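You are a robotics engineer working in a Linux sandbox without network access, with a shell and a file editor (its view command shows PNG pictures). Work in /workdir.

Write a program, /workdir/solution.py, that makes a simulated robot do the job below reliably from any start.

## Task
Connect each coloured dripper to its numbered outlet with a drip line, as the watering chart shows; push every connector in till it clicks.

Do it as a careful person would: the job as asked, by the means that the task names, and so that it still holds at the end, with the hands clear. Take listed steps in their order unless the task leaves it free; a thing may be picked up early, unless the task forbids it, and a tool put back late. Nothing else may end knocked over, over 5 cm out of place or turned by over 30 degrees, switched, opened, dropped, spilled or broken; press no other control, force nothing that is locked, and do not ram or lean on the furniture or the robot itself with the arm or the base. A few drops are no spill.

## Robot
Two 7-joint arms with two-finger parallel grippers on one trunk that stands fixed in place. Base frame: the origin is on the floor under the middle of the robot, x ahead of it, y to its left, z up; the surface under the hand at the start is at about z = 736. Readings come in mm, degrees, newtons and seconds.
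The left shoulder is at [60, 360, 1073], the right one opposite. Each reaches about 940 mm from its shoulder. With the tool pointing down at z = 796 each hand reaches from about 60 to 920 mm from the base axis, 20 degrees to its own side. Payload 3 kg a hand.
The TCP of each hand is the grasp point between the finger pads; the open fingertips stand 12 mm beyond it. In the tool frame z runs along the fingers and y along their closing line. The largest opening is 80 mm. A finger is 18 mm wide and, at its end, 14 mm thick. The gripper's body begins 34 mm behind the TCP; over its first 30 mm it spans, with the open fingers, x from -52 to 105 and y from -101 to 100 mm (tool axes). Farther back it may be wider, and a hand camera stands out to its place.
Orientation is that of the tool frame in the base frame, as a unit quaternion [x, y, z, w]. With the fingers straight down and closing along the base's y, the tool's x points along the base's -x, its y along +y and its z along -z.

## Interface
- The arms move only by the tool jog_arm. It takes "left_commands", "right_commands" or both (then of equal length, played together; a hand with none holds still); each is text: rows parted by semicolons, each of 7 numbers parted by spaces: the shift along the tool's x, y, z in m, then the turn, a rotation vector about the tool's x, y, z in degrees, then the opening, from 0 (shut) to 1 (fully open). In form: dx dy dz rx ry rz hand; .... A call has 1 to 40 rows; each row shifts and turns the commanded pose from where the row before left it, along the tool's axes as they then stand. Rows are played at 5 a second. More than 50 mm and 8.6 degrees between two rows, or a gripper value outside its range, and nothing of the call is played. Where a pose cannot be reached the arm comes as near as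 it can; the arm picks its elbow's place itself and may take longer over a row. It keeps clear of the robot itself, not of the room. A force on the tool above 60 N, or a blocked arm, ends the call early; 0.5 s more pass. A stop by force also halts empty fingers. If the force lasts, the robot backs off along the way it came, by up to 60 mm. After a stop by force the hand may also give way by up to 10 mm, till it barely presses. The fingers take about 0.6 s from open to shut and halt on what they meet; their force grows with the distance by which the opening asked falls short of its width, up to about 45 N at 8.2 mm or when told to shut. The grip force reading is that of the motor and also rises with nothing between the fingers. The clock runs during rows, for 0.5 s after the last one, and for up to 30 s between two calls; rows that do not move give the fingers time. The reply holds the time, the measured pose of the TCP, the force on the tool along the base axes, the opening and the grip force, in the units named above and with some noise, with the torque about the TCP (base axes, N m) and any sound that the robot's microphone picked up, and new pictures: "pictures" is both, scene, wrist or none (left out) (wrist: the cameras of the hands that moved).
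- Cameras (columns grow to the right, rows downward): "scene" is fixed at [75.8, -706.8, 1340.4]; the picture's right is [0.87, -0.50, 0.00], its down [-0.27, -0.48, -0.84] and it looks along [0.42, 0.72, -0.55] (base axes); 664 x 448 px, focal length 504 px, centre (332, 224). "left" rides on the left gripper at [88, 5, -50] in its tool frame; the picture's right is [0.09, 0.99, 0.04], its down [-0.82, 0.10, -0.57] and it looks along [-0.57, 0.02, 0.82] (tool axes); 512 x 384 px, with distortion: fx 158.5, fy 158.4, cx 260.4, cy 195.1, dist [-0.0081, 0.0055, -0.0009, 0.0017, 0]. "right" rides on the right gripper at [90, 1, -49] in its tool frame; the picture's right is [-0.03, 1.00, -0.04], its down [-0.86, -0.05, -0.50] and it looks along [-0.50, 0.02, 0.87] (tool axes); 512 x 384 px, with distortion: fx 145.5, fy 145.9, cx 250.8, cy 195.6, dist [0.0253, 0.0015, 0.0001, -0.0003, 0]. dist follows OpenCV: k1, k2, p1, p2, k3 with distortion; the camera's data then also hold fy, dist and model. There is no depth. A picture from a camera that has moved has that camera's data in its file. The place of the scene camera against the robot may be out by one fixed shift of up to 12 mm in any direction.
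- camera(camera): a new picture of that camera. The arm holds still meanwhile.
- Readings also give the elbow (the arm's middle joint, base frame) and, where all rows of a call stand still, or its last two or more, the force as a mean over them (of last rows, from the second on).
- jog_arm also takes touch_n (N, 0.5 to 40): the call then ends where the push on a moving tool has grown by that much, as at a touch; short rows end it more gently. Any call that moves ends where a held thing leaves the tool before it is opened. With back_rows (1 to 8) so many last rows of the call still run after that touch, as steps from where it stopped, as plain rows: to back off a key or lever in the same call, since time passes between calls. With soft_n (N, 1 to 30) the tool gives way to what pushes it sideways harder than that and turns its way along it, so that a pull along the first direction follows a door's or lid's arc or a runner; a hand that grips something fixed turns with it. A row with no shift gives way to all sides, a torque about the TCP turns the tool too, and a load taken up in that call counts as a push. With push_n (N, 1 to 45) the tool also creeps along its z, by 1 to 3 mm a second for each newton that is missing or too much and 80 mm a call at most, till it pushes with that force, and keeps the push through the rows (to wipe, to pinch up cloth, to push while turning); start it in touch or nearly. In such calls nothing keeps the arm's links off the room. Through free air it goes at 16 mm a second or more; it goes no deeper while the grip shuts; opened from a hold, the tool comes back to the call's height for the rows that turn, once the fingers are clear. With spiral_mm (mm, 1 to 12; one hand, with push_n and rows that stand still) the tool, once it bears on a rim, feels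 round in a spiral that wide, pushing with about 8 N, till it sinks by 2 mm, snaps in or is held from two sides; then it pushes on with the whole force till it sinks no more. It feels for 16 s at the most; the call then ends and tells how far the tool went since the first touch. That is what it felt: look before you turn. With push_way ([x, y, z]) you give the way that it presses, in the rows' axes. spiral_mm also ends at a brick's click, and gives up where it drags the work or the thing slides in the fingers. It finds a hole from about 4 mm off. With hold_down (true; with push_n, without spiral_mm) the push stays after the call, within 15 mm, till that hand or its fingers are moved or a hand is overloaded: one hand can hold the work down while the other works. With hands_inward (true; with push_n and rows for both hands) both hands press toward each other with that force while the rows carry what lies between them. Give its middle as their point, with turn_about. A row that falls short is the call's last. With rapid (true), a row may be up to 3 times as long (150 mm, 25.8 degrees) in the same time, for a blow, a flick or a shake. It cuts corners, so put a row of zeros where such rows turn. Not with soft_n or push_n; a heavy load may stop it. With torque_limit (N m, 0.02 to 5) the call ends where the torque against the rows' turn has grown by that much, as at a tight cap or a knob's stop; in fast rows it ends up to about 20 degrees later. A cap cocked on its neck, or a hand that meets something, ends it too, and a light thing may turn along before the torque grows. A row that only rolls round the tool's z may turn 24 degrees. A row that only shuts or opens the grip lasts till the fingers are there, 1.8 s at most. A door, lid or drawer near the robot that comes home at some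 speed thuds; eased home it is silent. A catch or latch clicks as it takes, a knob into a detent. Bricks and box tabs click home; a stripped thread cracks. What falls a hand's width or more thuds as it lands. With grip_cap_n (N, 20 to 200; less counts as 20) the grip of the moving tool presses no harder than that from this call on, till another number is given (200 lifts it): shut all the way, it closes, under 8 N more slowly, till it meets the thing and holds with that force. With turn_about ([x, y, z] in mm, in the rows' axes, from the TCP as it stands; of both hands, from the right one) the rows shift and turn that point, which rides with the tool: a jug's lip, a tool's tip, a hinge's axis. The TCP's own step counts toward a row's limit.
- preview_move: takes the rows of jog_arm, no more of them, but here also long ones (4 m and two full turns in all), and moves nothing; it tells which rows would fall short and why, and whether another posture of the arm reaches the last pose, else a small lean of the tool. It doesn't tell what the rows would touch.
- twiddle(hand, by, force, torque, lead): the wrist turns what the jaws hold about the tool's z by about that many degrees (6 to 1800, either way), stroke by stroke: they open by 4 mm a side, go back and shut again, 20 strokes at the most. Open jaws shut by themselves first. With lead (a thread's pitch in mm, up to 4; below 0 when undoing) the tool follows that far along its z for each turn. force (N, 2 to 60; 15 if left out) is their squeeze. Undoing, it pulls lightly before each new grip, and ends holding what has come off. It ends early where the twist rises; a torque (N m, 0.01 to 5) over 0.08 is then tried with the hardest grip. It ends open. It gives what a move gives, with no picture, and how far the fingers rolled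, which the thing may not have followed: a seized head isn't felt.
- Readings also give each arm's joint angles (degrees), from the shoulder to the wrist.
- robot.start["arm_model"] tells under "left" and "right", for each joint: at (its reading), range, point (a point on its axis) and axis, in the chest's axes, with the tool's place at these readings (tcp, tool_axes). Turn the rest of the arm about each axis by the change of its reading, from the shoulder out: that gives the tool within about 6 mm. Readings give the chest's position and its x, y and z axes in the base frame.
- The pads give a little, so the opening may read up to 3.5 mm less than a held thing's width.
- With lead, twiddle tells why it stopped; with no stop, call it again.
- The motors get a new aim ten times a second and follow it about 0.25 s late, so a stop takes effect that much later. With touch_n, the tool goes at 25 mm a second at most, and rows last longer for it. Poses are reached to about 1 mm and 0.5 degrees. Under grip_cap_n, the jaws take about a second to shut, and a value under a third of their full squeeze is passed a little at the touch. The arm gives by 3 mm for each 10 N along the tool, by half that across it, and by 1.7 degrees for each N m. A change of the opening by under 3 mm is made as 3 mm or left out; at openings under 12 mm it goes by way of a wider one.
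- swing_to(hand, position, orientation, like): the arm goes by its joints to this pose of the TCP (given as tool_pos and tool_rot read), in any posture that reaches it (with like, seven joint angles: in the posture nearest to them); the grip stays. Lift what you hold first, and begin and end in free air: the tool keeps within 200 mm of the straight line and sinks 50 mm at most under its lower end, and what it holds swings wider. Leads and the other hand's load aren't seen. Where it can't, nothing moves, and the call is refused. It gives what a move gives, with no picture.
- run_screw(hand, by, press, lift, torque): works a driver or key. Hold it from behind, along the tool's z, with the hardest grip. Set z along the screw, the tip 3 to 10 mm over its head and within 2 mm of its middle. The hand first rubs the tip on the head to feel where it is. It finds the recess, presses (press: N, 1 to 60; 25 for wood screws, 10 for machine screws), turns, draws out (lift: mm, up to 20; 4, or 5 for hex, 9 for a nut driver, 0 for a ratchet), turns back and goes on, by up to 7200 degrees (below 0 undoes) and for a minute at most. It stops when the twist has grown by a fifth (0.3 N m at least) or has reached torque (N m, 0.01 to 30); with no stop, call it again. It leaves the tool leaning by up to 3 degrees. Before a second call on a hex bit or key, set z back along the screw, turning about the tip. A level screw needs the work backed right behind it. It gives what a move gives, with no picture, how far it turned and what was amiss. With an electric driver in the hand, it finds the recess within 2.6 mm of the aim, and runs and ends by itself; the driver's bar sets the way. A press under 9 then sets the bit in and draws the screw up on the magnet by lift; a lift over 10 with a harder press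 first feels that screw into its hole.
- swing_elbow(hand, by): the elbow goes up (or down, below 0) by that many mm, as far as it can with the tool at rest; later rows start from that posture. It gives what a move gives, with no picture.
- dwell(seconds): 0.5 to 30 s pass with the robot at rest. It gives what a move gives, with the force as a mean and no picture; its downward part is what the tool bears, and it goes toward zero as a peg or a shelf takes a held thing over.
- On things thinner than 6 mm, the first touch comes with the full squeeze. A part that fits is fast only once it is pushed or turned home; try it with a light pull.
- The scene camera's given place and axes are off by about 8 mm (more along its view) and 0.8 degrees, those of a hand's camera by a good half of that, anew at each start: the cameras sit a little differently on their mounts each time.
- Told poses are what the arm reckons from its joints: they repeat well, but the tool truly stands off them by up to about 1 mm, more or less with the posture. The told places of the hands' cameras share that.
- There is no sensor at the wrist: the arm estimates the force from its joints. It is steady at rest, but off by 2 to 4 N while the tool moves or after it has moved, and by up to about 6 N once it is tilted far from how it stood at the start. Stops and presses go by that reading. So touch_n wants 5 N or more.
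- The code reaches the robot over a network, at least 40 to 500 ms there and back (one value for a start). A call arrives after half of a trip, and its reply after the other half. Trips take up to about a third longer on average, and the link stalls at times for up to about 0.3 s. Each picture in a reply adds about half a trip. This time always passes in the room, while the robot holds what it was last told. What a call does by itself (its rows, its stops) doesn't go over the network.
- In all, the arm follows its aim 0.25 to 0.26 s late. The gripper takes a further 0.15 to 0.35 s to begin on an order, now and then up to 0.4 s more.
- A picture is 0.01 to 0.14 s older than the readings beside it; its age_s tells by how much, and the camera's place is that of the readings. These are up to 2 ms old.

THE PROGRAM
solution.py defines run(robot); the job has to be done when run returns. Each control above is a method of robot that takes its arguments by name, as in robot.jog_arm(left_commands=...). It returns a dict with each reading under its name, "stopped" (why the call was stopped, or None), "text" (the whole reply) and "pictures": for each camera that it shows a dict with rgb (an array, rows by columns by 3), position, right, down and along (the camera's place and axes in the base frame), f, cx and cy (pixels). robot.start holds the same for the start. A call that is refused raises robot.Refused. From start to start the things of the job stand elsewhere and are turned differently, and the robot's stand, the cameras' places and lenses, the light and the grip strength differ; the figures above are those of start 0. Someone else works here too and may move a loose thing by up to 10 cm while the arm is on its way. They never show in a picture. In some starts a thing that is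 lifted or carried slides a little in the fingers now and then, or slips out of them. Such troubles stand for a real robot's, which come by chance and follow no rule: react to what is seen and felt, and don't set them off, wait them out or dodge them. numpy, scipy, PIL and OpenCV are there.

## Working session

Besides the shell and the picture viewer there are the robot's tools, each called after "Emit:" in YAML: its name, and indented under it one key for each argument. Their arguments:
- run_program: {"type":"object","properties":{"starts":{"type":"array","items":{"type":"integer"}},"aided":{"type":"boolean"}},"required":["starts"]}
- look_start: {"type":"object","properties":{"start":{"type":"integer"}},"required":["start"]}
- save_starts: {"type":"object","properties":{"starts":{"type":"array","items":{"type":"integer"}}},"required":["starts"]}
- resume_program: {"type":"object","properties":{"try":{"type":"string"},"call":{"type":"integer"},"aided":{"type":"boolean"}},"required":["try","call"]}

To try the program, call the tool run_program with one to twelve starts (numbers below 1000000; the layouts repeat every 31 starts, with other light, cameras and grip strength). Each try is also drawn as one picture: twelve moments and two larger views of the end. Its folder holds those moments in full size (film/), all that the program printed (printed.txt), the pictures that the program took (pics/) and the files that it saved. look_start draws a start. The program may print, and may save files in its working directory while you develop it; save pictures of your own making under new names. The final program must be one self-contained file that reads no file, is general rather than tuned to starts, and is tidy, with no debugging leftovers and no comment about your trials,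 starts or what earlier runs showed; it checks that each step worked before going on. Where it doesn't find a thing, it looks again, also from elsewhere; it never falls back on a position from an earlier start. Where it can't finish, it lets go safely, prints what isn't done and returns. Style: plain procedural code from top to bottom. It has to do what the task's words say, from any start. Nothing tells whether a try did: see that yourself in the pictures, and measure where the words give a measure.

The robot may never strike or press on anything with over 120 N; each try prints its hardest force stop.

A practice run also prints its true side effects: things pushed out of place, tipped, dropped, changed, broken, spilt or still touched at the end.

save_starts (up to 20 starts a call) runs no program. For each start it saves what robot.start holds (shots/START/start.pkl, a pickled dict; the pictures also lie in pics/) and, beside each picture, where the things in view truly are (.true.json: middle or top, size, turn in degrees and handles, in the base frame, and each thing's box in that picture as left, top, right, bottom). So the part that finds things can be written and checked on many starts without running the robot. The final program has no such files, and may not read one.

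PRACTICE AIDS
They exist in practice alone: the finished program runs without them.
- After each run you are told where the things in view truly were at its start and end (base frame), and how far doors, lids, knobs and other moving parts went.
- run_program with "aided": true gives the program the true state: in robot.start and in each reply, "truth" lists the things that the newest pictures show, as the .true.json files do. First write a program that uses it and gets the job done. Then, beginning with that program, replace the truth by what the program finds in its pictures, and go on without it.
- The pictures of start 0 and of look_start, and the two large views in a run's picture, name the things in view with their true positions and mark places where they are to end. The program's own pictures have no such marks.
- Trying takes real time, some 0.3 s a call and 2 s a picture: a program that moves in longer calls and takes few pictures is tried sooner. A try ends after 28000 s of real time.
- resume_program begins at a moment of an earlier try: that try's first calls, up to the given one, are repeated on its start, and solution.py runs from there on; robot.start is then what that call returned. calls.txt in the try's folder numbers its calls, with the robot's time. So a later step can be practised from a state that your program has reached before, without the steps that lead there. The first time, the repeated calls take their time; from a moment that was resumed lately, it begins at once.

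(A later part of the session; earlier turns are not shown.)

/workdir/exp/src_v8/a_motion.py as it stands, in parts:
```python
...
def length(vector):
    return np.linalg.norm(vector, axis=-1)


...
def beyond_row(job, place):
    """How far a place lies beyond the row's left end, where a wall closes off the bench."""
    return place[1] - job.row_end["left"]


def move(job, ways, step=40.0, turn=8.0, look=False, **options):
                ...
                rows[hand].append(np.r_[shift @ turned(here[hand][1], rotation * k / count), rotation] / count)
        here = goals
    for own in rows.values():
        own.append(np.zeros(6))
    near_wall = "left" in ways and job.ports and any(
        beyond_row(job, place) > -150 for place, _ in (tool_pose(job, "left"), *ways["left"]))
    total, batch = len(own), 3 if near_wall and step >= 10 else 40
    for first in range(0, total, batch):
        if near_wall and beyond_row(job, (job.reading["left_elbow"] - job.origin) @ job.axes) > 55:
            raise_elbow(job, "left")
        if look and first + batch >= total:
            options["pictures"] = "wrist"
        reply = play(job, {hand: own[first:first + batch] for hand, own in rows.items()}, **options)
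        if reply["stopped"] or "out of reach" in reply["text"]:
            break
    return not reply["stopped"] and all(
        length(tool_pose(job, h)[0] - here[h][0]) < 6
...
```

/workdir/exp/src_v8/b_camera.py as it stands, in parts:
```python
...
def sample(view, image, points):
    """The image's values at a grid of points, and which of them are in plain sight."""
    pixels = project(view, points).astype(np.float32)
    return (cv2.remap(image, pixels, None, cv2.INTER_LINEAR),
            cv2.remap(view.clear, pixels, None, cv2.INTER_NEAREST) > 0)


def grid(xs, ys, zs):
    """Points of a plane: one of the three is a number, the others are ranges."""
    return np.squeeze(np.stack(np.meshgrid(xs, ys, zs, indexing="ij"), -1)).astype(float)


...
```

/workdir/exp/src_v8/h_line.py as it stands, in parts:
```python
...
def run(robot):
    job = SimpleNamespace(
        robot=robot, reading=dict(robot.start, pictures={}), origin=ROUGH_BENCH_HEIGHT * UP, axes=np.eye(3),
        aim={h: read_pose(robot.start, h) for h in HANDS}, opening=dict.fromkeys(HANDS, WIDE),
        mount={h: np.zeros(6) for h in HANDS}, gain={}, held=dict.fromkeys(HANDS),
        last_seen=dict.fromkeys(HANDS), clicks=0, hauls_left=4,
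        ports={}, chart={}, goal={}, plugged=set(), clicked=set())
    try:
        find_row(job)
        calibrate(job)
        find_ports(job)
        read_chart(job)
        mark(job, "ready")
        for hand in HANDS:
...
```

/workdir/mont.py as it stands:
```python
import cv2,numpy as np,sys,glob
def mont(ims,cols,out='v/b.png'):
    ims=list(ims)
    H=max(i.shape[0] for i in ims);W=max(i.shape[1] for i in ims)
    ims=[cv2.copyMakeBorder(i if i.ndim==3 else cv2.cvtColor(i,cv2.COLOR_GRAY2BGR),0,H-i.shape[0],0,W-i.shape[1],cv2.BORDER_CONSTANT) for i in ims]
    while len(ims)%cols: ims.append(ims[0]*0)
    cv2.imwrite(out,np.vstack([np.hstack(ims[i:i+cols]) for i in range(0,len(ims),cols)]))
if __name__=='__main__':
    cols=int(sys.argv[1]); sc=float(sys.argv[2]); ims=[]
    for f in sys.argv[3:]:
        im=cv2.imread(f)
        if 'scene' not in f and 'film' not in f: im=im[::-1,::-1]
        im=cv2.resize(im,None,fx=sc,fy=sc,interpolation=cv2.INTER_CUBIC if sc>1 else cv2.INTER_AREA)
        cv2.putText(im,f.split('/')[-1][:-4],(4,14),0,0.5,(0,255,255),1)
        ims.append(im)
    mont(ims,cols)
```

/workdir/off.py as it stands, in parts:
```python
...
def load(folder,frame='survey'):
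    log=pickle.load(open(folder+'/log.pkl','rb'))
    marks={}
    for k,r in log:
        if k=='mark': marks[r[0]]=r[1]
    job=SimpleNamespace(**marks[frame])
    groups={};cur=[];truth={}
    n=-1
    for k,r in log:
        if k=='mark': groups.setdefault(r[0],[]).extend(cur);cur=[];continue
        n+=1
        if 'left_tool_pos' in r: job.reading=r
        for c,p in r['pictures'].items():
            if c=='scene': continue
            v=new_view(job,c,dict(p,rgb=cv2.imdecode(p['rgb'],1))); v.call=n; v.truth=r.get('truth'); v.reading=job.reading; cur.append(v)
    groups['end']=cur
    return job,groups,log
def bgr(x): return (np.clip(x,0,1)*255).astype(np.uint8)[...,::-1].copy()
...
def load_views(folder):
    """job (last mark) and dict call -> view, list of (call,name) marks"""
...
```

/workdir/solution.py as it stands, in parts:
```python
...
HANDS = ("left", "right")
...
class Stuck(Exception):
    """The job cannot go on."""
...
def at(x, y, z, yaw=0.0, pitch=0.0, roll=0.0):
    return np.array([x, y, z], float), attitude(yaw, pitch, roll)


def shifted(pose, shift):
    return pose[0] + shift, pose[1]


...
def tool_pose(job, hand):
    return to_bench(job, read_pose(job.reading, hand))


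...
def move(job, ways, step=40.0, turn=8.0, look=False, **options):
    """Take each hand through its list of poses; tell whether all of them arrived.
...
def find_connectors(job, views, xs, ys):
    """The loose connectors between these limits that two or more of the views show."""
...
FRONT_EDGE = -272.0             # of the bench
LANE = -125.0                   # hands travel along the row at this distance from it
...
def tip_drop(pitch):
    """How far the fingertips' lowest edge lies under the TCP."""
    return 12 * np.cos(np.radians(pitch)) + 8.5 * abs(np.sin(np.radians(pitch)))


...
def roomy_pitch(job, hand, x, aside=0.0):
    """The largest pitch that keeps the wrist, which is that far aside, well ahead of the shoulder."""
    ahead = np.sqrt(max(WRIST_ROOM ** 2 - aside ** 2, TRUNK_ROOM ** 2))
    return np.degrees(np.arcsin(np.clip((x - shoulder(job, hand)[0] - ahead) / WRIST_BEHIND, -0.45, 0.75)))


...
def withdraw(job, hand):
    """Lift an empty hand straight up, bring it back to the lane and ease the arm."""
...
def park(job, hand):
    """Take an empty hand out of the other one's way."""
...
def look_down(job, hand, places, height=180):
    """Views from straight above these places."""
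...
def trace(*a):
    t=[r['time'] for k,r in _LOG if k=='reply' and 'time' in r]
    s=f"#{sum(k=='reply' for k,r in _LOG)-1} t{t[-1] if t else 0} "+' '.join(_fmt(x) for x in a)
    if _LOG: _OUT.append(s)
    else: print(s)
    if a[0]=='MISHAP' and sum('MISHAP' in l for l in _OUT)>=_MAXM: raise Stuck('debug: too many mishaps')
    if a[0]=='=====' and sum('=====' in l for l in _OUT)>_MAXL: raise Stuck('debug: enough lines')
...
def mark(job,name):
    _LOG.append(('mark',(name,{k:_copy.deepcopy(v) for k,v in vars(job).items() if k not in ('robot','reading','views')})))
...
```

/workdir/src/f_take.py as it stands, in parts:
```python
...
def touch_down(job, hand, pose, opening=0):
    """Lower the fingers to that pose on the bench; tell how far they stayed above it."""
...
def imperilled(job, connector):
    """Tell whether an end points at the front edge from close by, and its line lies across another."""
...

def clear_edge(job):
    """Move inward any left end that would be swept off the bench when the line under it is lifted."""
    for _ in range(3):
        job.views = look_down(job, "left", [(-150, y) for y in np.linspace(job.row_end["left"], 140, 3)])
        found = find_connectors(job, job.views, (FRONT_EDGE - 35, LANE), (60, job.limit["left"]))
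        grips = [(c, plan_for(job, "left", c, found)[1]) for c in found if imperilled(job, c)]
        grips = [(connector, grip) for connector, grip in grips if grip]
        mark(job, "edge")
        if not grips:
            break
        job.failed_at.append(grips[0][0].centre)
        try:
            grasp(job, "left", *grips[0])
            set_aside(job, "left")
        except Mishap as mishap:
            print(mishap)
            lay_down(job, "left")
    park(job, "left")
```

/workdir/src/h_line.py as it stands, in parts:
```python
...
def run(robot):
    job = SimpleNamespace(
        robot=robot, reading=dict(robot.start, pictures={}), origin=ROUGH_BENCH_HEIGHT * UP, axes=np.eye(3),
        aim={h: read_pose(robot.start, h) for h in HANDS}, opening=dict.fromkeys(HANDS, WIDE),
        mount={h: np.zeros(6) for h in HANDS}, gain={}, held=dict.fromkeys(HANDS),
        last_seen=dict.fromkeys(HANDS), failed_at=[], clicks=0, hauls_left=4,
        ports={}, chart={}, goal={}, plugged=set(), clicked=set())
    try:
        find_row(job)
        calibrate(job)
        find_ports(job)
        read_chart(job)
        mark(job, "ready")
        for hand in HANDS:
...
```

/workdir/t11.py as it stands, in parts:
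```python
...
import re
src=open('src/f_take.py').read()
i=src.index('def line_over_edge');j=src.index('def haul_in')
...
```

Emit:
run_program:
  starts: [335,87,56,45,324,328,80,53]
  aided: true

```text
start 335: the program ran to its end; ended at 200 s after 114 calls; force stops 0; side effects: none; picture: runs/040_start335/film.png
truly, at the start (base frame, mm): drip line middle [327.0, 108.0, 735.0]; line connector middle [386.0, 353.0, 742.0], turned -59.0 degrees; line connector middle [354.0, -142.0, 741.0], turned -149.0 degrees; drip line middle [412.0, 1.0, 737.0]; line connector middle [320.0, 243.0, 742.0], turned 6.0 degrees; line connector middle [404.0, -262.0, 741.0], turned 165.0 degrees; drip line middle [443.0, 176.0, 736.0]; line connector middle [463.0, 444.0, 741.0], turned -14.0 degrees; line connector middle [450.0, -94.0, 741.0], turned 179.0 degrees; drip line middle [567.0, -112.0, 736.0]; line connector middle [555.0, 154.0, 741.0], turned -11.0 degrees; line connector middle [548.0, -373.0, 741.0], turned 154.0 degrees; drip line middle [492.0, 0.0, 736.0]; line connector middle [487.0, 269.0, 741.0], turned 9.0 degrees; line connector middle [467.0, -268.0, 741.0], turned 177.0 degrees; potted aster middle [649.0, 318.0, 821.0], turned -75.0 degrees
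truly, at the end (base frame, mm): drip line middle [325.0, 109.0, 735.0]; line connector middle [389.0, 355.0, 742.0], turned -58.0 degrees; line connector middle [353.0, -146.0, 742.0], turned -150.0 degrees; drip line middle [367.0, 139.0, 737.0]; line connector middle [335.0, 407.0, 742.0], turned -10.0 degrees; line connector middle [402.0, -130.0, 741.0], turned -178.0 degrees; drip line middle [443.0, 176.0, 736.0]; line connector middle [463.0, 444.0, 741.0], turned -14.0 degrees; line connector middle [450.0, -94.0, 741.0], turned 179.0 degrees; drip line middle [567.0, -112.0, 736.0]; line connector middle [555.0, 154.0, 741.0], turned -11.0 degrees; line connector middle [548.0, -373.0, 741.0], turned 154.0 degrees; drip line middle [492.0, 0.0, 736.0]; line connector middle [487.0, 269.0, 741.0], turned 9.0 degrees; line connector middle [467.0, -268.0, 741.0], turned 177.0 degrees; potted aster middle [654.0, 425.0, 820.0], turned -120.0 degrees
a connector is out of reach
Cannot go on: experiment: opening stages only
Not connected: red, yellow, green, blue, white

start 87: the program ran to its end; ended at 179 s after 114 calls; force stops 0; side effects: none; picture: runs/040_start87/film.png
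truly, at the start (base frame, mm): drip line middle [325.0, 109.0, 735.0]; line connector middle [382.0, 353.0, 742.0], turned -58.0 degrees; line connector middle [356.0, -133.0, 742.0], turned -146.0 degrees; drip line middle [414.0, 1.0, 737.0]; line connector middle [322.0, 243.0, 742.0], turned -125.0 degrees; line connector middle [405.0, -262.0, 741.0], turned -14.0 degrees; drip line middle [443.0, 175.0, 736.0]; line connector middle [463.0, 443.0, 741.0], turned -14.0 degrees; line connector middle [450.0, -94.0, 741.0], turned 178.0 degrees; drip line middle [568.0, -111.0, 736.0]; line connector middle [555.0, 154.0, 741.0], turned -11.0 degrees; line connector middle [540.0, -365.0, 741.0], turned 145.0 degrees; drip line middle [492.0, 2.0, 736.0]; line connector middle [483.0, 269.0, 741.0], turned 12.0 degrees; line connector middle [468.0, -267.0, 741.0], turned 179.0 degrees; potted aster middle [654.0, 425.0, 820.0], turned -120.0 degrees
truly, at the end (base frame, mm): drip line middle [323.0, 110.0, 735.0]; line connector middle [384.0, 355.0, 742.0], turned -56.0 degrees; line connector middle [354.0, -144.0, 741.0], turned -149.0 degrees; drip line middle [365.0, 146.0, 738.0]; line connector middle [336.0, 415.0, 742.0], turned -163.0 degrees; line connector middle [401.0, -122.0, 741.0], turned 4.0 degrees; drip line middle [443.0, 175.0, 736.0]; line connector middle [463.0, 443.0, 741.0], turned -14.0 degrees; line connector middle [450.0, -94.0, 741.0], turned 178.0 degrees; drip line middle [568.0, -111.0, 736.0]; line connector middle [555.0, 154.0, 741.0], turned -11.0 degrees; line connector middle [540.0, -365.0, 741.0], turned 145.0 degrees; drip line middle [492.0, 2.0, 736.0]; line connector middle [483.0, 269.0, 741.0], turned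 12.0 degrees; line connector middle [468.0, -267.0, 741.0], turned 179.0 degrees; baby pumpkin middle [545.0, -716.0, 753.0], turned -84.0 degrees
a connector is out of reach
Cannot go on: experiment: opening stages only
Not connected: red, yellow, green, blue, white

start 56: the program ran to its end; ended at 200 s after 104 calls; force stops 0; side effects: none; picture: runs/040_start56/film.png
truly, at the start (base frame, mm): drip line middle [327.0, 109.0, 735.0]; line connector middle [388.0, 355.0, 742.0], turned -59.0 degrees; line connector middle [354.0, -141.0, 741.0], turned -149.0 degrees; drip line middle [412.0, 0.0, 737.0]; line connector middle [320.0, 243.0, 742.0], turned -52.0 degrees; line connector middle [404.0, -263.0, 741.0], turned 163.0 degrees; drip line middle [443.0, 176.0, 736.0]; line connector middle [463.0, 444.0, 741.0], turned -14.0 degrees; line connector middle [450.0, -94.0, 741.0], turned 178.0 degrees; drip line middle [567.0, -111.0, 736.0]; line connector middle [554.0, 156.0, 741.0], turned -10.0 degrees; line connector middle [547.0, -372.0, 741.0], turned 153.0 degrees; drip line middle [491.0, 2.0, 736.0]; line connector middle [486.0, 271.0, 741.0], turned 8.0 degrees; line connector middle [469.0, -267.0, 741.0], turned 179.0 degrees; potted aster middle [648.0, 318.0, 821.0], turned -75.0 degrees
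truly, at the end (base frame, mm): drip line middle [325.0, 111.0, 735.0]; line connector middle [391.0, 355.0, 742.0], turned -60.0 degrees; line connector middle [352.0, -145.0, 742.0], turned -151.0 degrees; drip line middle [368.0, 144.0, 737.0]; line connector middle [336.0, 412.0, 742.0], turned -92.0 degrees; line connector middle [404.0, -124.0, 741.0], turned 12.0 degrees; drip line middle [443.0, 176.0, 736.0]; line connector middle [463.0, 444.0, 741.0], turned -14.0 degrees; line connector middle [450.0, -94.0, 741.0], turned 178.0 degrees; drip line middle [567.0, -111.0, 736.0]; line connector middle [554.0, 156.0, 741.0], turned -10.0 degrees; line connector middle [547.0, -372.0, 741.0], turned 153.0 degrees; drip line middle [491.0, 2.0, 736.0]; line connector middle [486.0, 271.0, 741.0], turned 8.0 degrees; line connector middle [469.0, -267.0, 741.0], turned 179.0 degrees; baby pumpkin middle [545.0, -716.0, 753.0], turned -84.0 degrees
a connector is out of reach
Cannot go on: experiment: opening stages only
Not connected: red, yellow, green, blue, white

start 45: the program ran to its end; ended at 70 s after 40 calls; force stops 0; side effects: none; picture: runs/040_start45/film.png
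truly, at the start (base frame, mm): drip line middle [481.0, 28.0, 739.0]; line connector middle [483.0, 293.0, 744.0], turned 9.0 degrees; line connector middle [402.0, -226.0, 744.0], turned 154.0 degrees; drip line middle [490.0, -86.0, 741.0]; line connector middle [519.0, 182.0, 745.0], turned -30.0 degrees; line connector middle [441.0, -348.0, 744.0], turned 157.0 degrees; drip line middle [539.0, 82.0, 740.0]; line connector middle [590.0, 347.0, 744.0], turned 170.0 degrees; line connector middle [444.0, -167.0, 745.0], turned -44.0 degrees; drip line middle [564.0, -46.0, 739.0]; line connector middle [628.0, 212.0, 744.0], turned -33.0 degrees; line connector middle [494.0, -307.0, 744.0], turned 165.0 degrees; drip line middle [649.0, -11.0, 739.0]; line connector middle [680.0, 257.0, 744.0], turned 2.0 degrees; line connector middle [600.0, -276.0, 744.0], turned 176.0 degrees; potted aster middle [759.0, -252.0, 838.0], turned -55.0 degrees
truly, at the end (base frame, mm): drip line middle [481.0, 28.0, 739.0]; line connector middle [483.0, 293.0, 744.0], turned 9.0 degrees; line connector middle [402.0, -226.0, 744.0], turned 154.0 degrees; drip line middle [490.0, -86.0, 741.0]; line connector middle [519.0, 182.0, 745.0], turned -30.0 degrees; line connector middle [441.0, -348.0, 744.0], turned 157.0 degrees; drip line middle [539.0, 82.0, 740.0]; line connector middle [590.0, 347.0, 744.0], turned 170.0 degrees; line connector middle [444.0, -167.0, 745.0], turned -44.0 degrees; drip line middle [564.0, -46.0, 739.0]; line connector middle [628.0, 212.0, 744.0], turned -33.0 degrees; line connector middle [494.0, -307.0, 744.0], turned 165.0 degrees; drip line middle [649.0, -11.0, 739.0]; line connector middle [680.0, 257.0, 744.0], turned 2.0 degrees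; line connector middle [600.0, -276.0, 744.0], turned 176.0 degrees; baby pumpkin middle [439.0, -756.0, 755.0], turned -99.0 degrees
Cannot go on: experiment: opening stages only
Not connected: red, yellow, green, blue, white

start 324: the program ran to its end; ended at 122 s after 74 calls; force stops 0; side effects: none; picture: runs/040_start324/film.png
truly, at the start (base frame, mm): drip line middle [481.0, 27.0, 739.0]; line connector middle [483.0, 293.0, 744.0], turned 9.0 degrees; line connector middle [403.0, -227.0, 744.0], turned 155.0 degrees; drip line middle [490.0, -86.0, 741.0]; line connector middle [527.0, 179.0, 745.0], turned -36.0 degrees; line connector middle [440.0, -347.0, 744.0], turned 156.0 degrees; drip line middle [539.0, 82.0, 740.0]; line connector middle [587.0, 347.0, 744.0], turned -9.0 degrees; line connector middle [452.0, -171.0, 745.0], turned 166.0 degrees; drip line middle [567.0, -46.0, 739.0]; line connector middle [630.0, 212.0, 744.0], turned -32.0 degrees; line connector middle [495.0, -307.0, 744.0], turned 166.0 degrees; drip line middle [649.0, -10.0, 739.0]; line connector middle [671.0, 255.0, 744.0], turned 11.0 degrees; line connector middle [611.0, -276.0, 744.0], turned -175.0 degrees; potted aster middle [826.0, 210.0, 824.0], turned -108.0 degrees
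truly, at the end (base frame, mm): drip line middle [481.0, 93.0, 739.0]; line connector middle [533.0, 358.0, 744.0], turned -14.0 degrees; line connector middle [428.0, -173.0, 744.0], turned 169.0 degrees; drip line middle [493.0, -86.0, 739.0]; line connector middle [528.0, 181.0, 744.0], turned -13.0 degrees; line connector middle [441.0, -348.0, 744.0], turned 155.0 degrees; drip line middle [540.0, 82.0, 740.0]; line connector middle [588.0, 347.0, 744.0], turned -8.0 degrees; line connector middle [452.0, -172.0, 745.0], turned -177.0 degrees; drip line middle [567.0, -46.0, 739.0]; line connector middle [630.0, 212.0, 744.0], turned -32.0 degrees; line connector middle [495.0, -307.0, 744.0], turned 166.0 degrees; drip line middle [649.0, -10.0, 739.0]; line connector middle [671.0, 255.0, 744.0], turned 11.0 degrees; line connector middle [611.0, -276.0, 744.0], turned -175.0 degrees; baby pumpkin middle [439.0, -756.0, 755.0], turned -99.0 degrees
Cannot go on: experiment: opening stages only
Not connected: red, yellow, green, blue, white

start 328: the program ran to its end; ended at 130 s after 72 calls; force stops 0; side effects: none; picture: runs/040_start328/film.png
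truly, at the start (base frame, mm): drip line middle [403.0, 21.0, 735.0]; line connector middle [431.0, 287.0, 739.0], turned -11.0 degrees; line connector middle [450.0, -237.0, 743.0], turned -157.0 degrees; drip line middle [422.0, -120.0, 735.0]; line connector middle [367.0, 135.0, 739.0], turned 6.0 degrees; line connector middle [362.0, -359.0, 739.0], turned 153.0 degrees; drip line middle [384.0, -73.0, 734.0]; line connector middle [428.0, 192.0, 739.0], turned 175.0 degrees; line connector middle [329.0, -336.0, 739.0], turned -5.0 degrees; drip line middle [487.0, -170.0, 734.0]; line connector middle [478.0, 96.0, 739.0], turned 4.0 degrees; line connector middle [413.0, -415.0, 739.0], turned 140.0 degrees; drip line middle [546.0, -76.0, 734.0]; line connector middle [614.0, 181.0, 739.0], turned -7.0 degrees; line connector middle [537.0, -338.0, 739.0], turned -168.0 degrees; potted aster middle [724.0, 168.0, 819.0], turned -106.0 degrees
truly, at the end (base frame, mm): drip line middle [403.0, 21.0, 735.0]; line connector middle [431.0, 287.0, 739.0], turned -12.0 degrees; line connector middle [448.0, -238.0, 739.0], turned -152.0 degrees; drip line middle [447.0, -79.0, 734.0]; line connector middle [483.0, 189.0, 739.0], turned -12.0 degrees; line connector middle [406.0, -344.0, 739.0], turned 179.0 degrees; drip line middle [384.0, -73.0, 734.0]; line connector middle [427.0, 193.0, 739.0], turned 23.0 degrees; line connector middle [327.0, -336.0, 739.0], turned 161.0 degrees; drip line middle [487.0, -170.0, 734.0]; line connector middle [479.0, 96.0, 739.0], turned 15.0 degrees; line connector middle [415.0, -417.0, 739.0], turned -32.0 degrees; drip line middle [546.0, -76.0, 734.0]; line connector middle [614.0, 181.0, 739.0], turned -7.0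 degrees; line connector middle [537.0, -338.0, 739.0], turned -168.0 degrees; potted aster middle [728.0, 272.0, 818.0], turned -81.0 degrees
Cannot go on: experiment: opening stages only
Not connected: red, yellow, green, blue, white

start 80: the program ran to its end; ended at 121 s after 72 calls; force stops 0; side effects: none; picture: runs/040_start80/film.png
truly, at the start (base frame, mm): drip line middle [404.0, 21.0, 735.0]; line connector middle [431.0, 287.0, 739.0], turned -11.0 degrees; line connector middle [458.0, -235.0, 743.0], turned -164.0 degrees; drip line middle [425.0, -118.0, 735.0]; line connector middle [367.0, 135.0, 739.0], turned 6.0 degrees; line connector middle [366.0, -355.0, 739.0], turned 153.0 degrees; drip line middle [384.0, -73.0, 734.0]; line connector middle [425.0, 193.0, 739.0], turned -3.0 degrees; line connector middle [327.0, -336.0, 739.0], turned 174.0 degrees; drip line middle [488.0, -170.0, 734.0]; line connector middle [478.0, 96.0, 739.0], turned 4.0 degrees; line connector middle [408.0, -405.0, 739.0], turned 129.0 degrees; drip line middle [546.0, -75.0, 734.0]; line connector middle [614.0, 182.0, 739.0], turned -7.0 degrees; line connector middle [536.0, -337.0, 739.0], turned -169.0 degrees; potted aster middle [661.0, -289.0, 833.0], turned -104.0 degrees
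truly, at the end (base frame, mm): drip line middle [404.0, 21.0, 735.0]; line connector middle [432.0, 287.0, 739.0], turned -11.0 degrees; line connector middle [457.0, -235.0, 739.0], turned -141.0 degrees; drip line middle [459.0, -82.0, 735.0]; line connector middle [503.0, 184.0, 739.0], turned -10.0 degrees; line connector middle [389.0, -340.0, 739.0], turned 170.0 degrees; drip line middle [384.0, -72.0, 734.0]; line connector middle [426.0, 193.0, 739.0], turned -1.0 degrees; line connector middle [328.0, -336.0, 739.0], turned 172.0 degrees; drip line middle [488.0, -170.0, 734.0]; line connector middle [478.0, 96.0, 739.0], turned 5.0 degrees; line connector middle [408.0, -406.0, 739.0], turned 129.0 degrees; drip line middle [546.0, -75.0, 734.0]; line connector middle [614.0, 182.0, 739.0], turned -7.0 degrees; line connector middle [536.0, -337.0, 739.0], turned -169.0 degrees; potted aster middle [728.0, 272.0, 818.0], turned -81.0 degrees
Cannot go on: experiment: opening stages only
Not connected: red, yellow, green, blue, white

start 53: the program ran to its end; ended at 78 s after 40 calls; force stops 0; side effects: none; picture: runs/040_start53/film.png
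truly, at the start (base frame, mm): drip line middle [393.0, 230.0, 749.0]; line connector middle [517.0, 417.0, 754.0], turned -75.0 degrees; line connector middle [413.0, -23.0, 754.0], turned -171.0 degrees; drip line middle [497.0, -115.0, 750.0]; line connector middle [601.0, 128.0, 754.0], turned -9.0 degrees; line connector middle [465.0, -377.0, 754.0], turned -172.0 degrees; drip line middle [452.0, 19.0, 749.0]; line connector middle [430.0, 285.0, 754.0], turned 1.0 degrees; line connector middle [401.0, -237.0, 754.0], turned 145.0 degrees; drip line middle [534.0, -23.0, 750.0]; line connector middle [621.0, 230.0, 754.0], turned 152.0 degrees; line connector middle [515.0, -286.0, 754.0], turned 10.0 degrees; drip line middle [552.0, 51.0, 749.0]; line connector middle [538.0, 320.0, 754.0], turned -2.0 degrees; line connector middle [547.0, -218.0, 754.0], turned 175.0 degrees; potted aster middle [652.0, -340.0, 834.0], turned -120.0 degrees
truly, at the end (base frame, mm): drip line middle [393.0, 230.0, 749.0]; line connector middle [517.0, 417.0, 754.0], turned -75.0 degrees; line connector middle [413.0, -23.0, 754.0], turned -171.0 degrees; drip line middle [497.0, -115.0, 750.0]; line connector middle [601.0, 128.0, 754.0], turned -9.0 degrees; line connector middle [465.0, -377.0, 754.0], turned -172.0 degrees; drip line middle [452.0, 19.0, 749.0]; line connector middle [430.0, 285.0, 754.0], turned 1.0 degrees; line connector middle [401.0, -237.0, 754.0], turned 145.0 degrees; drip line middle [534.0, -23.0, 750.0]; line connector middle [621.0, 230.0, 754.0], turned 152.0 degrees; line connector middle [515.0, -286.0, 754.0], turned 10.0 degrees; drip line middle [552.0, 51.0, 749.0]; line connector middle [538.0, 320.0, 754.0], turned -2.0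 degrees; line connector middle [547.0, -218.0, 754.0], turned 175.0 degrees; potted aster middle [763.0, 327.0, 833.0], turned -103.0 degrees
Cannot go on: experiment: opening stages only
Not connected: red, yellow, green, blue, white
```

```bash
cd /workdir && python3 final.py; for s in 335 56 45 324; do echo == $s; grep -vE "mount|ports|tiles" runs/040_start$s/trace.txt | cut -c1-200 | sed 's/  */ /g'; done; cat tt.sh; python3 - <<'EOF'
exec(open('off.py').read())
ims=[]
for s in (335,87,56,324,328,80):
    job,V,marks,R=load_views(f'runs/040_start{s}')
    ns=[n for n,r in enumerate(R) if r['pictures'] and 'clear_edge' in r['who']][-3:]
    P=grid(np.arange(30,-320,-1.5),np.arange(560,-60,-1.5),5); out=np.zeros((*P.shape[:2],3),np.float32); best=np.full(P.shape[:2],1e9)
    for n in ns:
        v=V[n]; c,ok=sample(v,v.rgb,P); d=np.where(ok,length(P-v.eye),1e10); m=d<best; out[m]=c[m]; best[m]=d[m]
    im=bgr(out); cv2.putText(im,str(s),(3,16),0,.6,(0,255,255),2); ims.append(im)
    print(s,'elbow beyond row max',max(beyond_row(job,(np.array(r['left_elbow'])-job.origin)@job.axes) for r in R[17:] if 'left_elbow' in r).round())
cv2.imwrite('/tmp/edge.png',np.vstack([np.hstack(ims[:3]),np.hstack(ims[3:])]))
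EOF
```

```text
1681 lines; long: [] []
== 335
#23 t52.2 parked left [ 15. -12. -22. 156. -8. 35. 6.]
#28 t61.6 parked right [-27. 10. 7. 130. -2. 40. -25.]
#34 t69.4 near edge [-240.7 249.5 7.4] 120.13 301
#41 t81.1 .. (clear_edge grasp) (left hand OOR: row 2 (row 2: joint 4 at its end (1 is at the shoulder); short by 16.0 mm and 0.0 deg)
#51 t94.6 parked left [ 142. 13. -146. 156. 12. 36. -9.]
#54 t98.5 unwinding left [ 130. 10. -129. 116. 8. 70. 5.] 33.96
#55 t103.2 unwound left [ 6. -6. -2. 116. -0. 70. 11.]
#64 t114.8 near edge [-240.6 249.5 7.4] 119.63 342
#70 t127.5 grasp left [-240.5 249.6 6.8 119. -1.5 93.5] crowded 0 grip (180 0) (TRUE [-0.2 -0.2 0.3])
#73 t134.3 down [-0.1 0.2 -0.5] [1.1 2.4 2.2] [-70. -42. 123. 160. 99. 34. -95.]
#74 t135.9 shut 14.70 35.80
#76 t139.4 spot [-206. 410.1 4. ] room 45.25 worth 65.43
#106 t186.3 parked left [-152. 13. 144. 156. -13. 36. 10.]
#110 t191.7 unwinding left [-128. 8. 135. 116. -6. 70. 15.] 33.96
#111 t196.4 unwound left [ -4. -6. 7. 115. 0. 70. 10.]
#114 t200.3 real 145.13 cpu 8.25 pics 50
== 56
#22 t54.6 parked left [ 17. -12. -24. 156. -9. 36. 7.]
#27 t64.9 parked right [-20. 9. -1. 130. 0. 40. -27.]
#33 t74.4 near edge [-239.7 248.2 7.7] 118.97 257
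#40 t87.3 .. (clear_edge grasp) (left hand OOR: row 2 (row 2: joint 4 at its end (1 is at the shoulder); short by 16.0 mm and 0.0 deg)
#50 t102.4 parked left [ 137. 14. -140. 156. 15. 36. -10.]
#53 t106.8 unwinding left [ 128. 10. -127. 116. 8. 70. 4.] 34.90
#54 t111.5 unwound left [ 8. -6. -4. 116. -1. 70. 11.]
#63 t124.7 near edge [-239.7 248. 7.8] 119.42 244
#69 t136.7 grasp left [-239.7 248.5 7.7 118.8 1.7 90.7] crowded 0 grip (180 0) (TRUE [-0.3 0. 0.2])
#72 t144.2 down [-0. -0.1 -0.5] [ 1.7 -1.2 -0.4] [-71. -42. 123. 160. 99. 35. -96.]
#73 t145.9 shut 14.50 66.00
#75 t149.7 spot [-205. 414.2 4. ] room 45.25 worth 65.03
#104 t200.1 parked left [-37. -13. 32. 156. 12. 36. -8.]
#104 t200.1 real 139.20 cpu 6.76 pics 50
== 45
#22 t45.6 parked left [ -2. 18. 4. 116. -2. 45. -6.]
#27 t54.5 parked right [ -5. 5. -23. 136. 3. 39. -21.]
#33 t61.4 near edge [-251.8 311.5 7.6] 110.78 67
#40 t70.3 parked left [ -0. 18. 2. 117. -1. 45. -7.]
#40 t70.3 real 52.20 cpu 5.18 pics 38
== 324
#22 t45.1 parked left [ 3. 19. -1. 116. 0. 45. -8.]
#27 t54.0 parked right [ -3. 5. -25. 137. 4. 39. -21.]
#33 t61.1 near edge [-251.8 311.4 7.3] 110.19 134
#42 t74.4 grasp left [-252.1 311.6 6.9 108.7 -2.1 92.2] crowded 2 grip (0 19) (TRUE [-0.3 1. 0.2])
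#45 t81.1 down [-0. 0.3 1. ] [0.1 0.2 0. ] [ 64. 36. -42. 142. 26. 22. 100.]
#46 t82.6 shut 14.60 45.00
#48 t85.8 spot [-213. 383.6 4. ] room 45.00 worth 71.36
#74 t121.7 parked left [ 22. 19. -21. 117. 10. 45. -14.]
#74 t121.7 real 98.45 cpu 7.28 pics 44
#!/bin/sh
# compact trace
sed -e '1,4d' -e '/(plug_in push_in) (stopped in row/d' -e '/ tug) (stopped in row/d' -e 's/the force on the tool changed by as much as was asked.*/TOUCH/' -e 's/the \(left\|right\) tool went since the first touch/went/' -e 's/; the comm.*//' -e 's/  */ /g' "$1/trace.txt" | cut -c1-${2:-190}
335 elbow beyond row max 127.0
87 elbow beyond row max 96.0
56 elbow beyond row max 80.0
324 elbow beyond row max -50.0
328 elbow beyond row max -0.0
80 elbow beyond row max -2.0
```

View /tmp/edge.png

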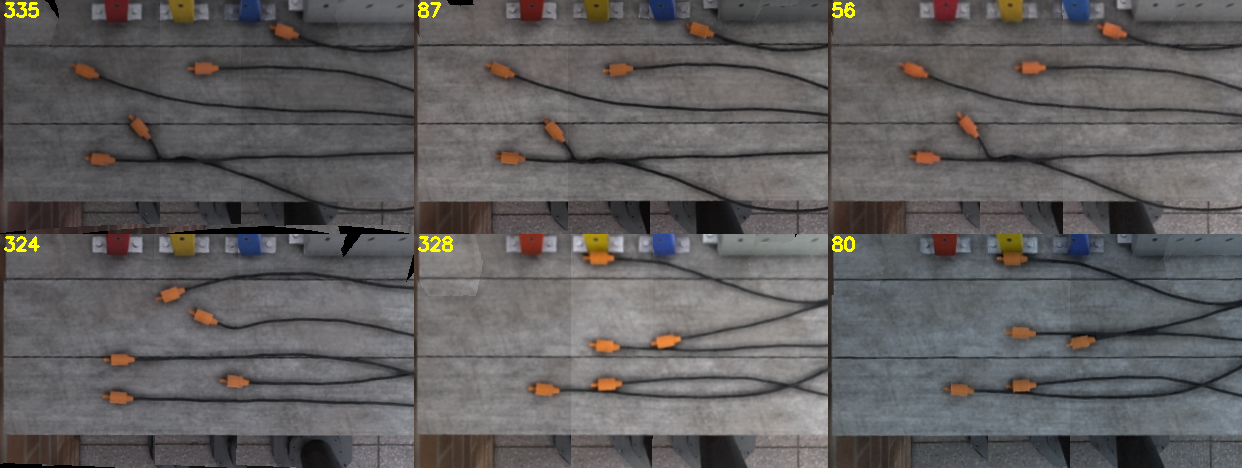

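```bash
cd /workdir && python3 - <<'EOF'
s=open('src/f_take.py').read()
i=s.index('def clear_edge(')
s=s[:i]+'''def shove_inward(job, hand, connector):
    """Push an end away from the front edge with shut fingers."""
    x, y, _ = connector.centre - 6 * connector.axis
    pitch = min(roomy_pitch(job, hand, x - 30), 0)
    start, end = (at(s, y, tip_drop(pitch) + 2, 0, pitch) for s in (x - 30, FRONT_EDGE + 85))
    trace("shove", start[0], pitch)
    if touch_down(job, hand, start) < 5:
        move(job, {hand: [end]}, step=5, touch_n=10)
    move(job, {hand: [shifted(tool_pose(job, hand), [-3, 0, 25])]}, step=15)
    withdraw(job, hand)


def clear_edge(job):
    """Secure any left end that would be swept off the bench when the line under it is lifted."""
    for _ in range(3):
        job.views = look_down(job, "left", [(-150, y) for y in np.linspace(job.row_end["left"], 140, 3)])
        found = find_connectors(job, job.views, (FRONT_EDGE - 35, LANE), (60, job.limit["left"]))
        exposed = [connector for connector in found if imperilled(job, connector)]
        mark(job, "edge")
        if not exposed:
            break
        with contextlib.suppress(Mishap):
            shove_inward(job, "left", min(exposed, key=lambda c: c.centre[0]))
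    park(job, "left")


'''
open('src/f_take.py','w').write(s)
s=open('src/h_line.py').read()
s=s.replace("last_seen=dict.fromkeys(HANDS), failed_at=[], clicks=0,","last_seen=dict.fromkeys(HANDS), clicks=0,")
open('src/h_line.py','w').write(s)
EOF
./build.sh; cat >> solution.py <<'EOF'

def clear_row(job):
    raise Stuck("experiment: opening stages only")
EOF
python3 -c "import solution"
```

```text
(no output)
```

Emit:
run_program:
  starts: [335,87,324,328]
  aided: true

```text
start 335: the program ran to its end; ended at 108 s after 59 calls; force stops 0; side effects: none; picture: runs/041_start335/film.png
truly, at the start (base frame, mm): drip line middle [327.0, 108.0, 735.0]; line connector middle [386.0, 353.0, 742.0], turned -59.0 degrees; line connector middle [354.0, -142.0, 741.0], turned -149.0 degrees; drip line middle [412.0, 1.0, 737.0]; line connector middle [320.0, 243.0, 742.0], turned 6.0 degrees; line connector middle [404.0, -262.0, 741.0], turned 165.0 degrees; drip line middle [443.0, 176.0, 736.0]; line connector middle [463.0, 444.0, 741.0], turned -14.0 degrees; line connector middle [450.0, -94.0, 741.0], turned 179.0 degrees; drip line middle [567.0, -112.0, 736.0]; line connector middle [555.0, 154.0, 741.0], turned -11.0 degrees; line connector middle [548.0, -373.0, 741.0], turned 154.0 degrees; drip line middle [492.0, 0.0, 736.0]; line connector middle [487.0, 269.0, 741.0], turned 9.0 degrees; line connector middle [467.0, -268.0, 741.0], turned 177.0 degrees; potted aster middle [649.0, 318.0, 821.0], turned -75.0 degrees
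truly, at the end (base frame, mm): drip line middle [353.0, 111.0, 736.0]; line connector middle [413.0, 360.0, 742.0], turned -50.0 degrees; line connector middle [351.0, -145.0, 741.0], turned -151.0 degrees; drip line middle [425.0, -5.0, 736.0]; line connector middle [382.0, 259.0, 742.0], turned -31.0 degrees; line connector middle [403.0, -270.0, 741.0], turned 159.0 degrees; drip line middle [443.0, 176.0, 736.0]; line connector middle [463.0, 444.0, 741.0], turned -14.0 degrees; line connector middle [450.0, -94.0, 741.0], turned 179.0 degrees; drip line middle [567.0, -112.0, 736.0]; line connector middle [555.0, 154.0, 741.0], turned -11.0 degrees; line connector middle [548.0, -373.0, 741.0], turned 154.0 degrees; drip line middle [492.0, 0.0, 736.0]; line connector middle [487.0, 269.0, 741.0], turned 9.0 degrees; line connector middle [467.0, -268.0, 741.0], turned 177.0 degrees; baby pumpkin middle [545.0, -716.0, 753.0], turned -84.0 degrees
Cannot go on: experiment: opening stages only
Not connected: red, yellow, green, blue, white

start 87: the program ran to its end; ended at 103 s after 59 calls; force stops 0; side effects: none; picture: runs/041_start87/film.png
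truly, at the start (base frame, mm): drip line middle [325.0, 109.0, 735.0]; line connector middle [382.0, 353.0, 742.0], turned -58.0 degrees; line connector middle [356.0, -133.0, 742.0], turned -146.0 degrees; drip line middle [414.0, 1.0, 737.0]; line connector middle [322.0, 243.0, 742.0], turned -125.0 degrees; line connector middle [405.0, -262.0, 741.0], turned -14.0 degrees; drip line middle [443.0, 175.0, 736.0]; line connector middle [463.0, 443.0, 741.0], turned -14.0 degrees; line connector middle [450.0, -94.0, 741.0], turned 178.0 degrees; drip line middle [568.0, -111.0, 736.0]; line connector middle [555.0, 154.0, 741.0], turned -11.0 degrees; line connector middle [540.0, -365.0, 741.0], turned 145.0 degrees; drip line middle [492.0, 2.0, 736.0]; line connector middle [483.0, 269.0, 741.0], turned 12.0 degrees; line connector middle [468.0, -267.0, 741.0], turned 179.0 degrees; potted aster middle [654.0, 425.0, 820.0], turned -120.0 degrees
truly, at the end (base frame, mm): drip line middle [352.0, 111.0, 736.0]; line connector middle [398.0, 362.0, 742.0], turned -41.0 degrees; line connector middle [352.0, -142.0, 741.0], turned -151.0 degrees; drip line middle [427.0, -6.0, 736.0]; line connector middle [383.0, 258.0, 742.0], turned -39.0 degrees; line connector middle [402.0, -270.0, 741.0], turned 153.0 degrees; drip line middle [443.0, 175.0, 736.0]; line connector middle [464.0, 443.0, 741.0], turned -13.0 degrees; line connector middle [450.0, -94.0, 741.0], turned 177.0 degrees; drip line middle [568.0, -111.0, 736.0]; line connector middle [555.0, 154.0, 741.0], turned -11.0 degrees; line connector middle [540.0, -365.0, 741.0], turned 145.0 degrees; drip line middle [492.0, 2.0, 736.0]; line connector middle [483.0, 269.0, 741.0], turned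 12.0 degrees; line connector middle [468.0, -267.0, 741.0], turned 179.0 degrees; potted aster middle [654.0, 425.0, 820.0], turned -120.0 degrees
Cannot go on: experiment: opening stages only
Not connected: red, yellow, green, blue, white

start 324: the program ran to its end; ended at 102 s after 58 calls; force stops 0; side effects: none; picture: runs/041_start324/film.png
truly, at the start (base frame, mm): drip line middle [481.0, 27.0, 739.0]; line connector middle [483.0, 293.0, 744.0], turned 9.0 degrees; line connector middle [403.0, -227.0, 744.0], turned 155.0 degrees; drip line middle [490.0, -86.0, 741.0]; line connector middle [527.0, 179.0, 745.0], turned -36.0 degrees; line connector middle [440.0, -347.0, 744.0], turned 156.0 degrees; drip line middle [539.0, 82.0, 740.0]; line connector middle [587.0, 347.0, 744.0], turned -9.0 degrees; line connector middle [452.0, -171.0, 745.0], turned 166.0 degrees; drip line middle [567.0, -46.0, 739.0]; line connector middle [630.0, 212.0, 744.0], turned -32.0 degrees; line connector middle [495.0, -307.0, 744.0], turned 166.0 degrees; drip line middle [649.0, -10.0, 739.0]; line connector middle [671.0, 255.0, 744.0], turned 11.0 degrees; line connector middle [611.0, -276.0, 744.0], turned -175.0 degrees; potted aster middle [826.0, 210.0, 824.0], turned -108.0 degrees
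truly, at the end (base frame, mm): drip line middle [491.0, 27.0, 739.0]; line connector middle [564.0, 285.0, 744.0], turned 154.0 degrees; line connector middle [405.0, -228.0, 744.0], turned -24.0 degrees; drip line middle [491.0, -86.0, 741.0]; line connector middle [530.0, 179.0, 745.0], turned -169.0 degrees; line connector middle [442.0, -348.0, 744.0], turned -22.0 degrees; drip line middle [540.0, 82.0, 740.0]; line connector middle [589.0, 347.0, 744.0], turned 4.0 degrees; line connector middle [453.0, -172.0, 745.0], turned -123.0 degrees; drip line middle [567.0, -46.0, 739.0]; line connector middle [630.0, 212.0, 744.0], turned -32.0 degrees; line connector middle [495.0, -307.0, 744.0], turned 166.0 degrees; drip line middle [649.0, -10.0, 739.0]; line connector middle [671.0, 255.0, 744.0], turned 11.0 degrees; line connector middle [611.0, -276.0, 744.0], turned -175.0 degrees; baby pumpkin middle [439.0, -756.0, 755.0], turned -99.0 degrees
Cannot go on: experiment: opening stages only
Not connected: red, yellow, green, blue, white

start 328: the program ran to its end; ended at 104 s after 54 calls; force stops 0; side effects: none; picture: runs/041_start328/film.png
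truly, at the start (base frame, mm): drip line middle [403.0, 21.0, 735.0]; line connector middle [431.0, 287.0, 739.0], turned -11.0 degrees; line connector middle [450.0, -237.0, 743.0], turned -157.0 degrees; drip line middle [422.0, -120.0, 735.0]; line connector middle [367.0, 135.0, 739.0], turned 6.0 degrees; line connector middle [362.0, -359.0, 739.0], turned 153.0 degrees; drip line middle [384.0, -73.0, 734.0]; line connector middle [428.0, 192.0, 739.0], turned 175.0 degrees; line connector middle [329.0, -336.0, 739.0], turned -5.0 degrees; drip line middle [487.0, -170.0, 734.0]; line connector middle [478.0, 96.0, 739.0], turned 4.0 degrees; line connector middle [413.0, -415.0, 739.0], turned 140.0 degrees; drip line middle [546.0, -76.0, 734.0]; line connector middle [614.0, 181.0, 739.0], turned -7.0 degrees; line connector middle [537.0, -338.0, 739.0], turned -168.0 degrees; potted aster middle [724.0, 168.0, 819.0], turned -106.0 degrees
truly, at the end (base frame, mm): drip line middle [427.0, 18.0, 735.0]; line connector middle [439.0, 284.0, 739.0], turned 8.0 degrees; line connector middle [446.0, -243.0, 743.0], turned -165.0 degrees; drip line middle [447.0, -127.0, 734.0]; line connector middle [437.0, 137.0, 739.0], turned -2.0 degrees; line connector middle [361.0, -369.0, 739.0], turned 156.0 degrees; drip line middle [392.0, -75.0, 734.0]; line connector middle [466.0, 185.0, 739.0], turned 147.0 degrees; line connector middle [327.0, -336.0, 739.0], turned 167.0 degrees; drip line middle [487.0, -170.0, 734.0]; line connector middle [478.0, 96.0, 739.0], turned 4.0 degrees; line connector middle [413.0, -415.0, 739.0], turned 140.0 degrees; drip line middle [546.0, -76.0, 734.0]; line connector middle [614.0, 181.0, 739.0], turned -7.0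 degrees; line connector middle [537.0, -338.0, 739.0], turned -168.0 degrees; potted aster middle [728.0, 272.0, 818.0], turned -81.0 degrees
Cannot go on: experiment: opening stages only
Not connected: red, yellow, green, blue, white
```

```bash
cd /workdir && python3 final.py; for s in 335 87 324 328; do echo == $s; grep -vE "mount|ports|tiles" runs/041_start$s/trace.txt | cut -c1-200 | sed 's/  */ /g'; done; python3 - <<'EOF'
exec(open('off.py').read())
ims=[]
for s in (335,87,324,328):
    job,V,marks,R=load_views(f'runs/041_start{s}')
    alln=[n for n,r in enumerate(R) if r['pictures'] and 'clear_edge' in r['who']]; pair=[]
    for ns in (alln[:3],alln[-3:]):
        P=grid(np.arange(30,-320,-1.5),np.arange(500,-20,-1.5),5); out=np.zeros((*P.shape[:2],3),np.float32); best=np.full(P.shape[:2],1e9)
        for n in ns:
            v=V[n]; c,ok=sample(v,v.rgb,P); d=np.where(ok,length(P-v.eye),1e10); m=d<best; out[m]=c[m]; best[m]=d[m]
        im=bgr(out); cv2.putText(im,str(s),(3,16),0,.6,(0,255,255),2); pair.append(im)
    ims.append(np.vstack(pair))
    print(s,'elbow beyond row max',max(beyond_row(job,(np.array(r['left_elbow'])-job.origin)@job.axes) for r in R[17:] if 'left_elbow' in r).round())
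cv2.imwrite('/tmp/edge.png',np.hstack(ims))
EOF
```

```text
1686 lines; long: [] []
== 335
#22 t49.4 parked left [ 25. -13. -33. 156. -12. 36. 10.]
#27 t58.9 parked right [-26. 10. 6. 130. -2. 40. -26.]
#33 t66.8 near edge [-240.1 249.7 7.4] 119.83 285
#33 t66.8 shove [-267.2 244.5 16.5] -26.74
#38 t77.7 down [0.3 0.1 0.4] [ 1.2 -0.4 1.4]
#59 t107.9 parked left [ 32. -14. -40. 156. -15. 36. 12.]
#59 t107.9 real 86.91 cpu 5.50 pics 41
== 87
#22 t47.6 parked left [ 27. -13. -35. 156. -13. 36. 10.]
#27 t56.4 parked right [-18. 9. -2. 131. 0. 40. -27.]
#33 t63.9 near edge [-237.1 246. 7.8] 121.56 347
#33 t63.9 shove [-264. 240.9 16.5] -26.74
#38 t74.6 down [-0. -0.3 0.2] [ 0.1 -0.6 1.1]
#59 t103.4 parked left [ 6. -11. -13. 156. -5. 35. 4.]
#59 t103.4 real 85.31 cpu 5.25 pics 41
== 324
#22 t46.3 parked left [ 3. 18. -2. 116. 1. 45. -8.]
#27 t55.0 parked right [ -4. 5. -24. 137. 3. 39. -21.]
#33 t62.3 near edge [-252. 311.6 7.5] 109.98 120
#33 t62.3 shove [-279.9 306. 14. ] 0
#39 t74.2 down [ 0.5 -0.1 0.3] [0. 0.6 0. ]
#58 t101.9 parked left [ 4. 18. -3. 116. 1. 45. -9.]
#58 t101.9 real 82.37 cpu 5.79 pics 41
== 328
#22 t49.9 parked left [ 29. 4. -22. 139. 2. 38. -1.]
#27 t59.2 parked right [-21. 0. -17. 144. 0. 36. -31.]
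#33 t66.7 near edge [-245.5 206.3 7.8] 106.50 430
#33 t66.7 shove [-273.8 200.6 14.6] -4.11
#36 t76.2 down [ 0.7 -0. 1.2] [-0.5 0.2 -0.1]
#54 t104.0 parked left [ 34. 4. -26. 139. 3. 37. -2.]
#54 t104.0 real 84.91 cpu 6.23 pics 41
335 elbow beyond row max 121.0
87 elbow beyond row max 83.0
324 elbow beyond row max -51.0
328 elbow beyond row max -0.0
```

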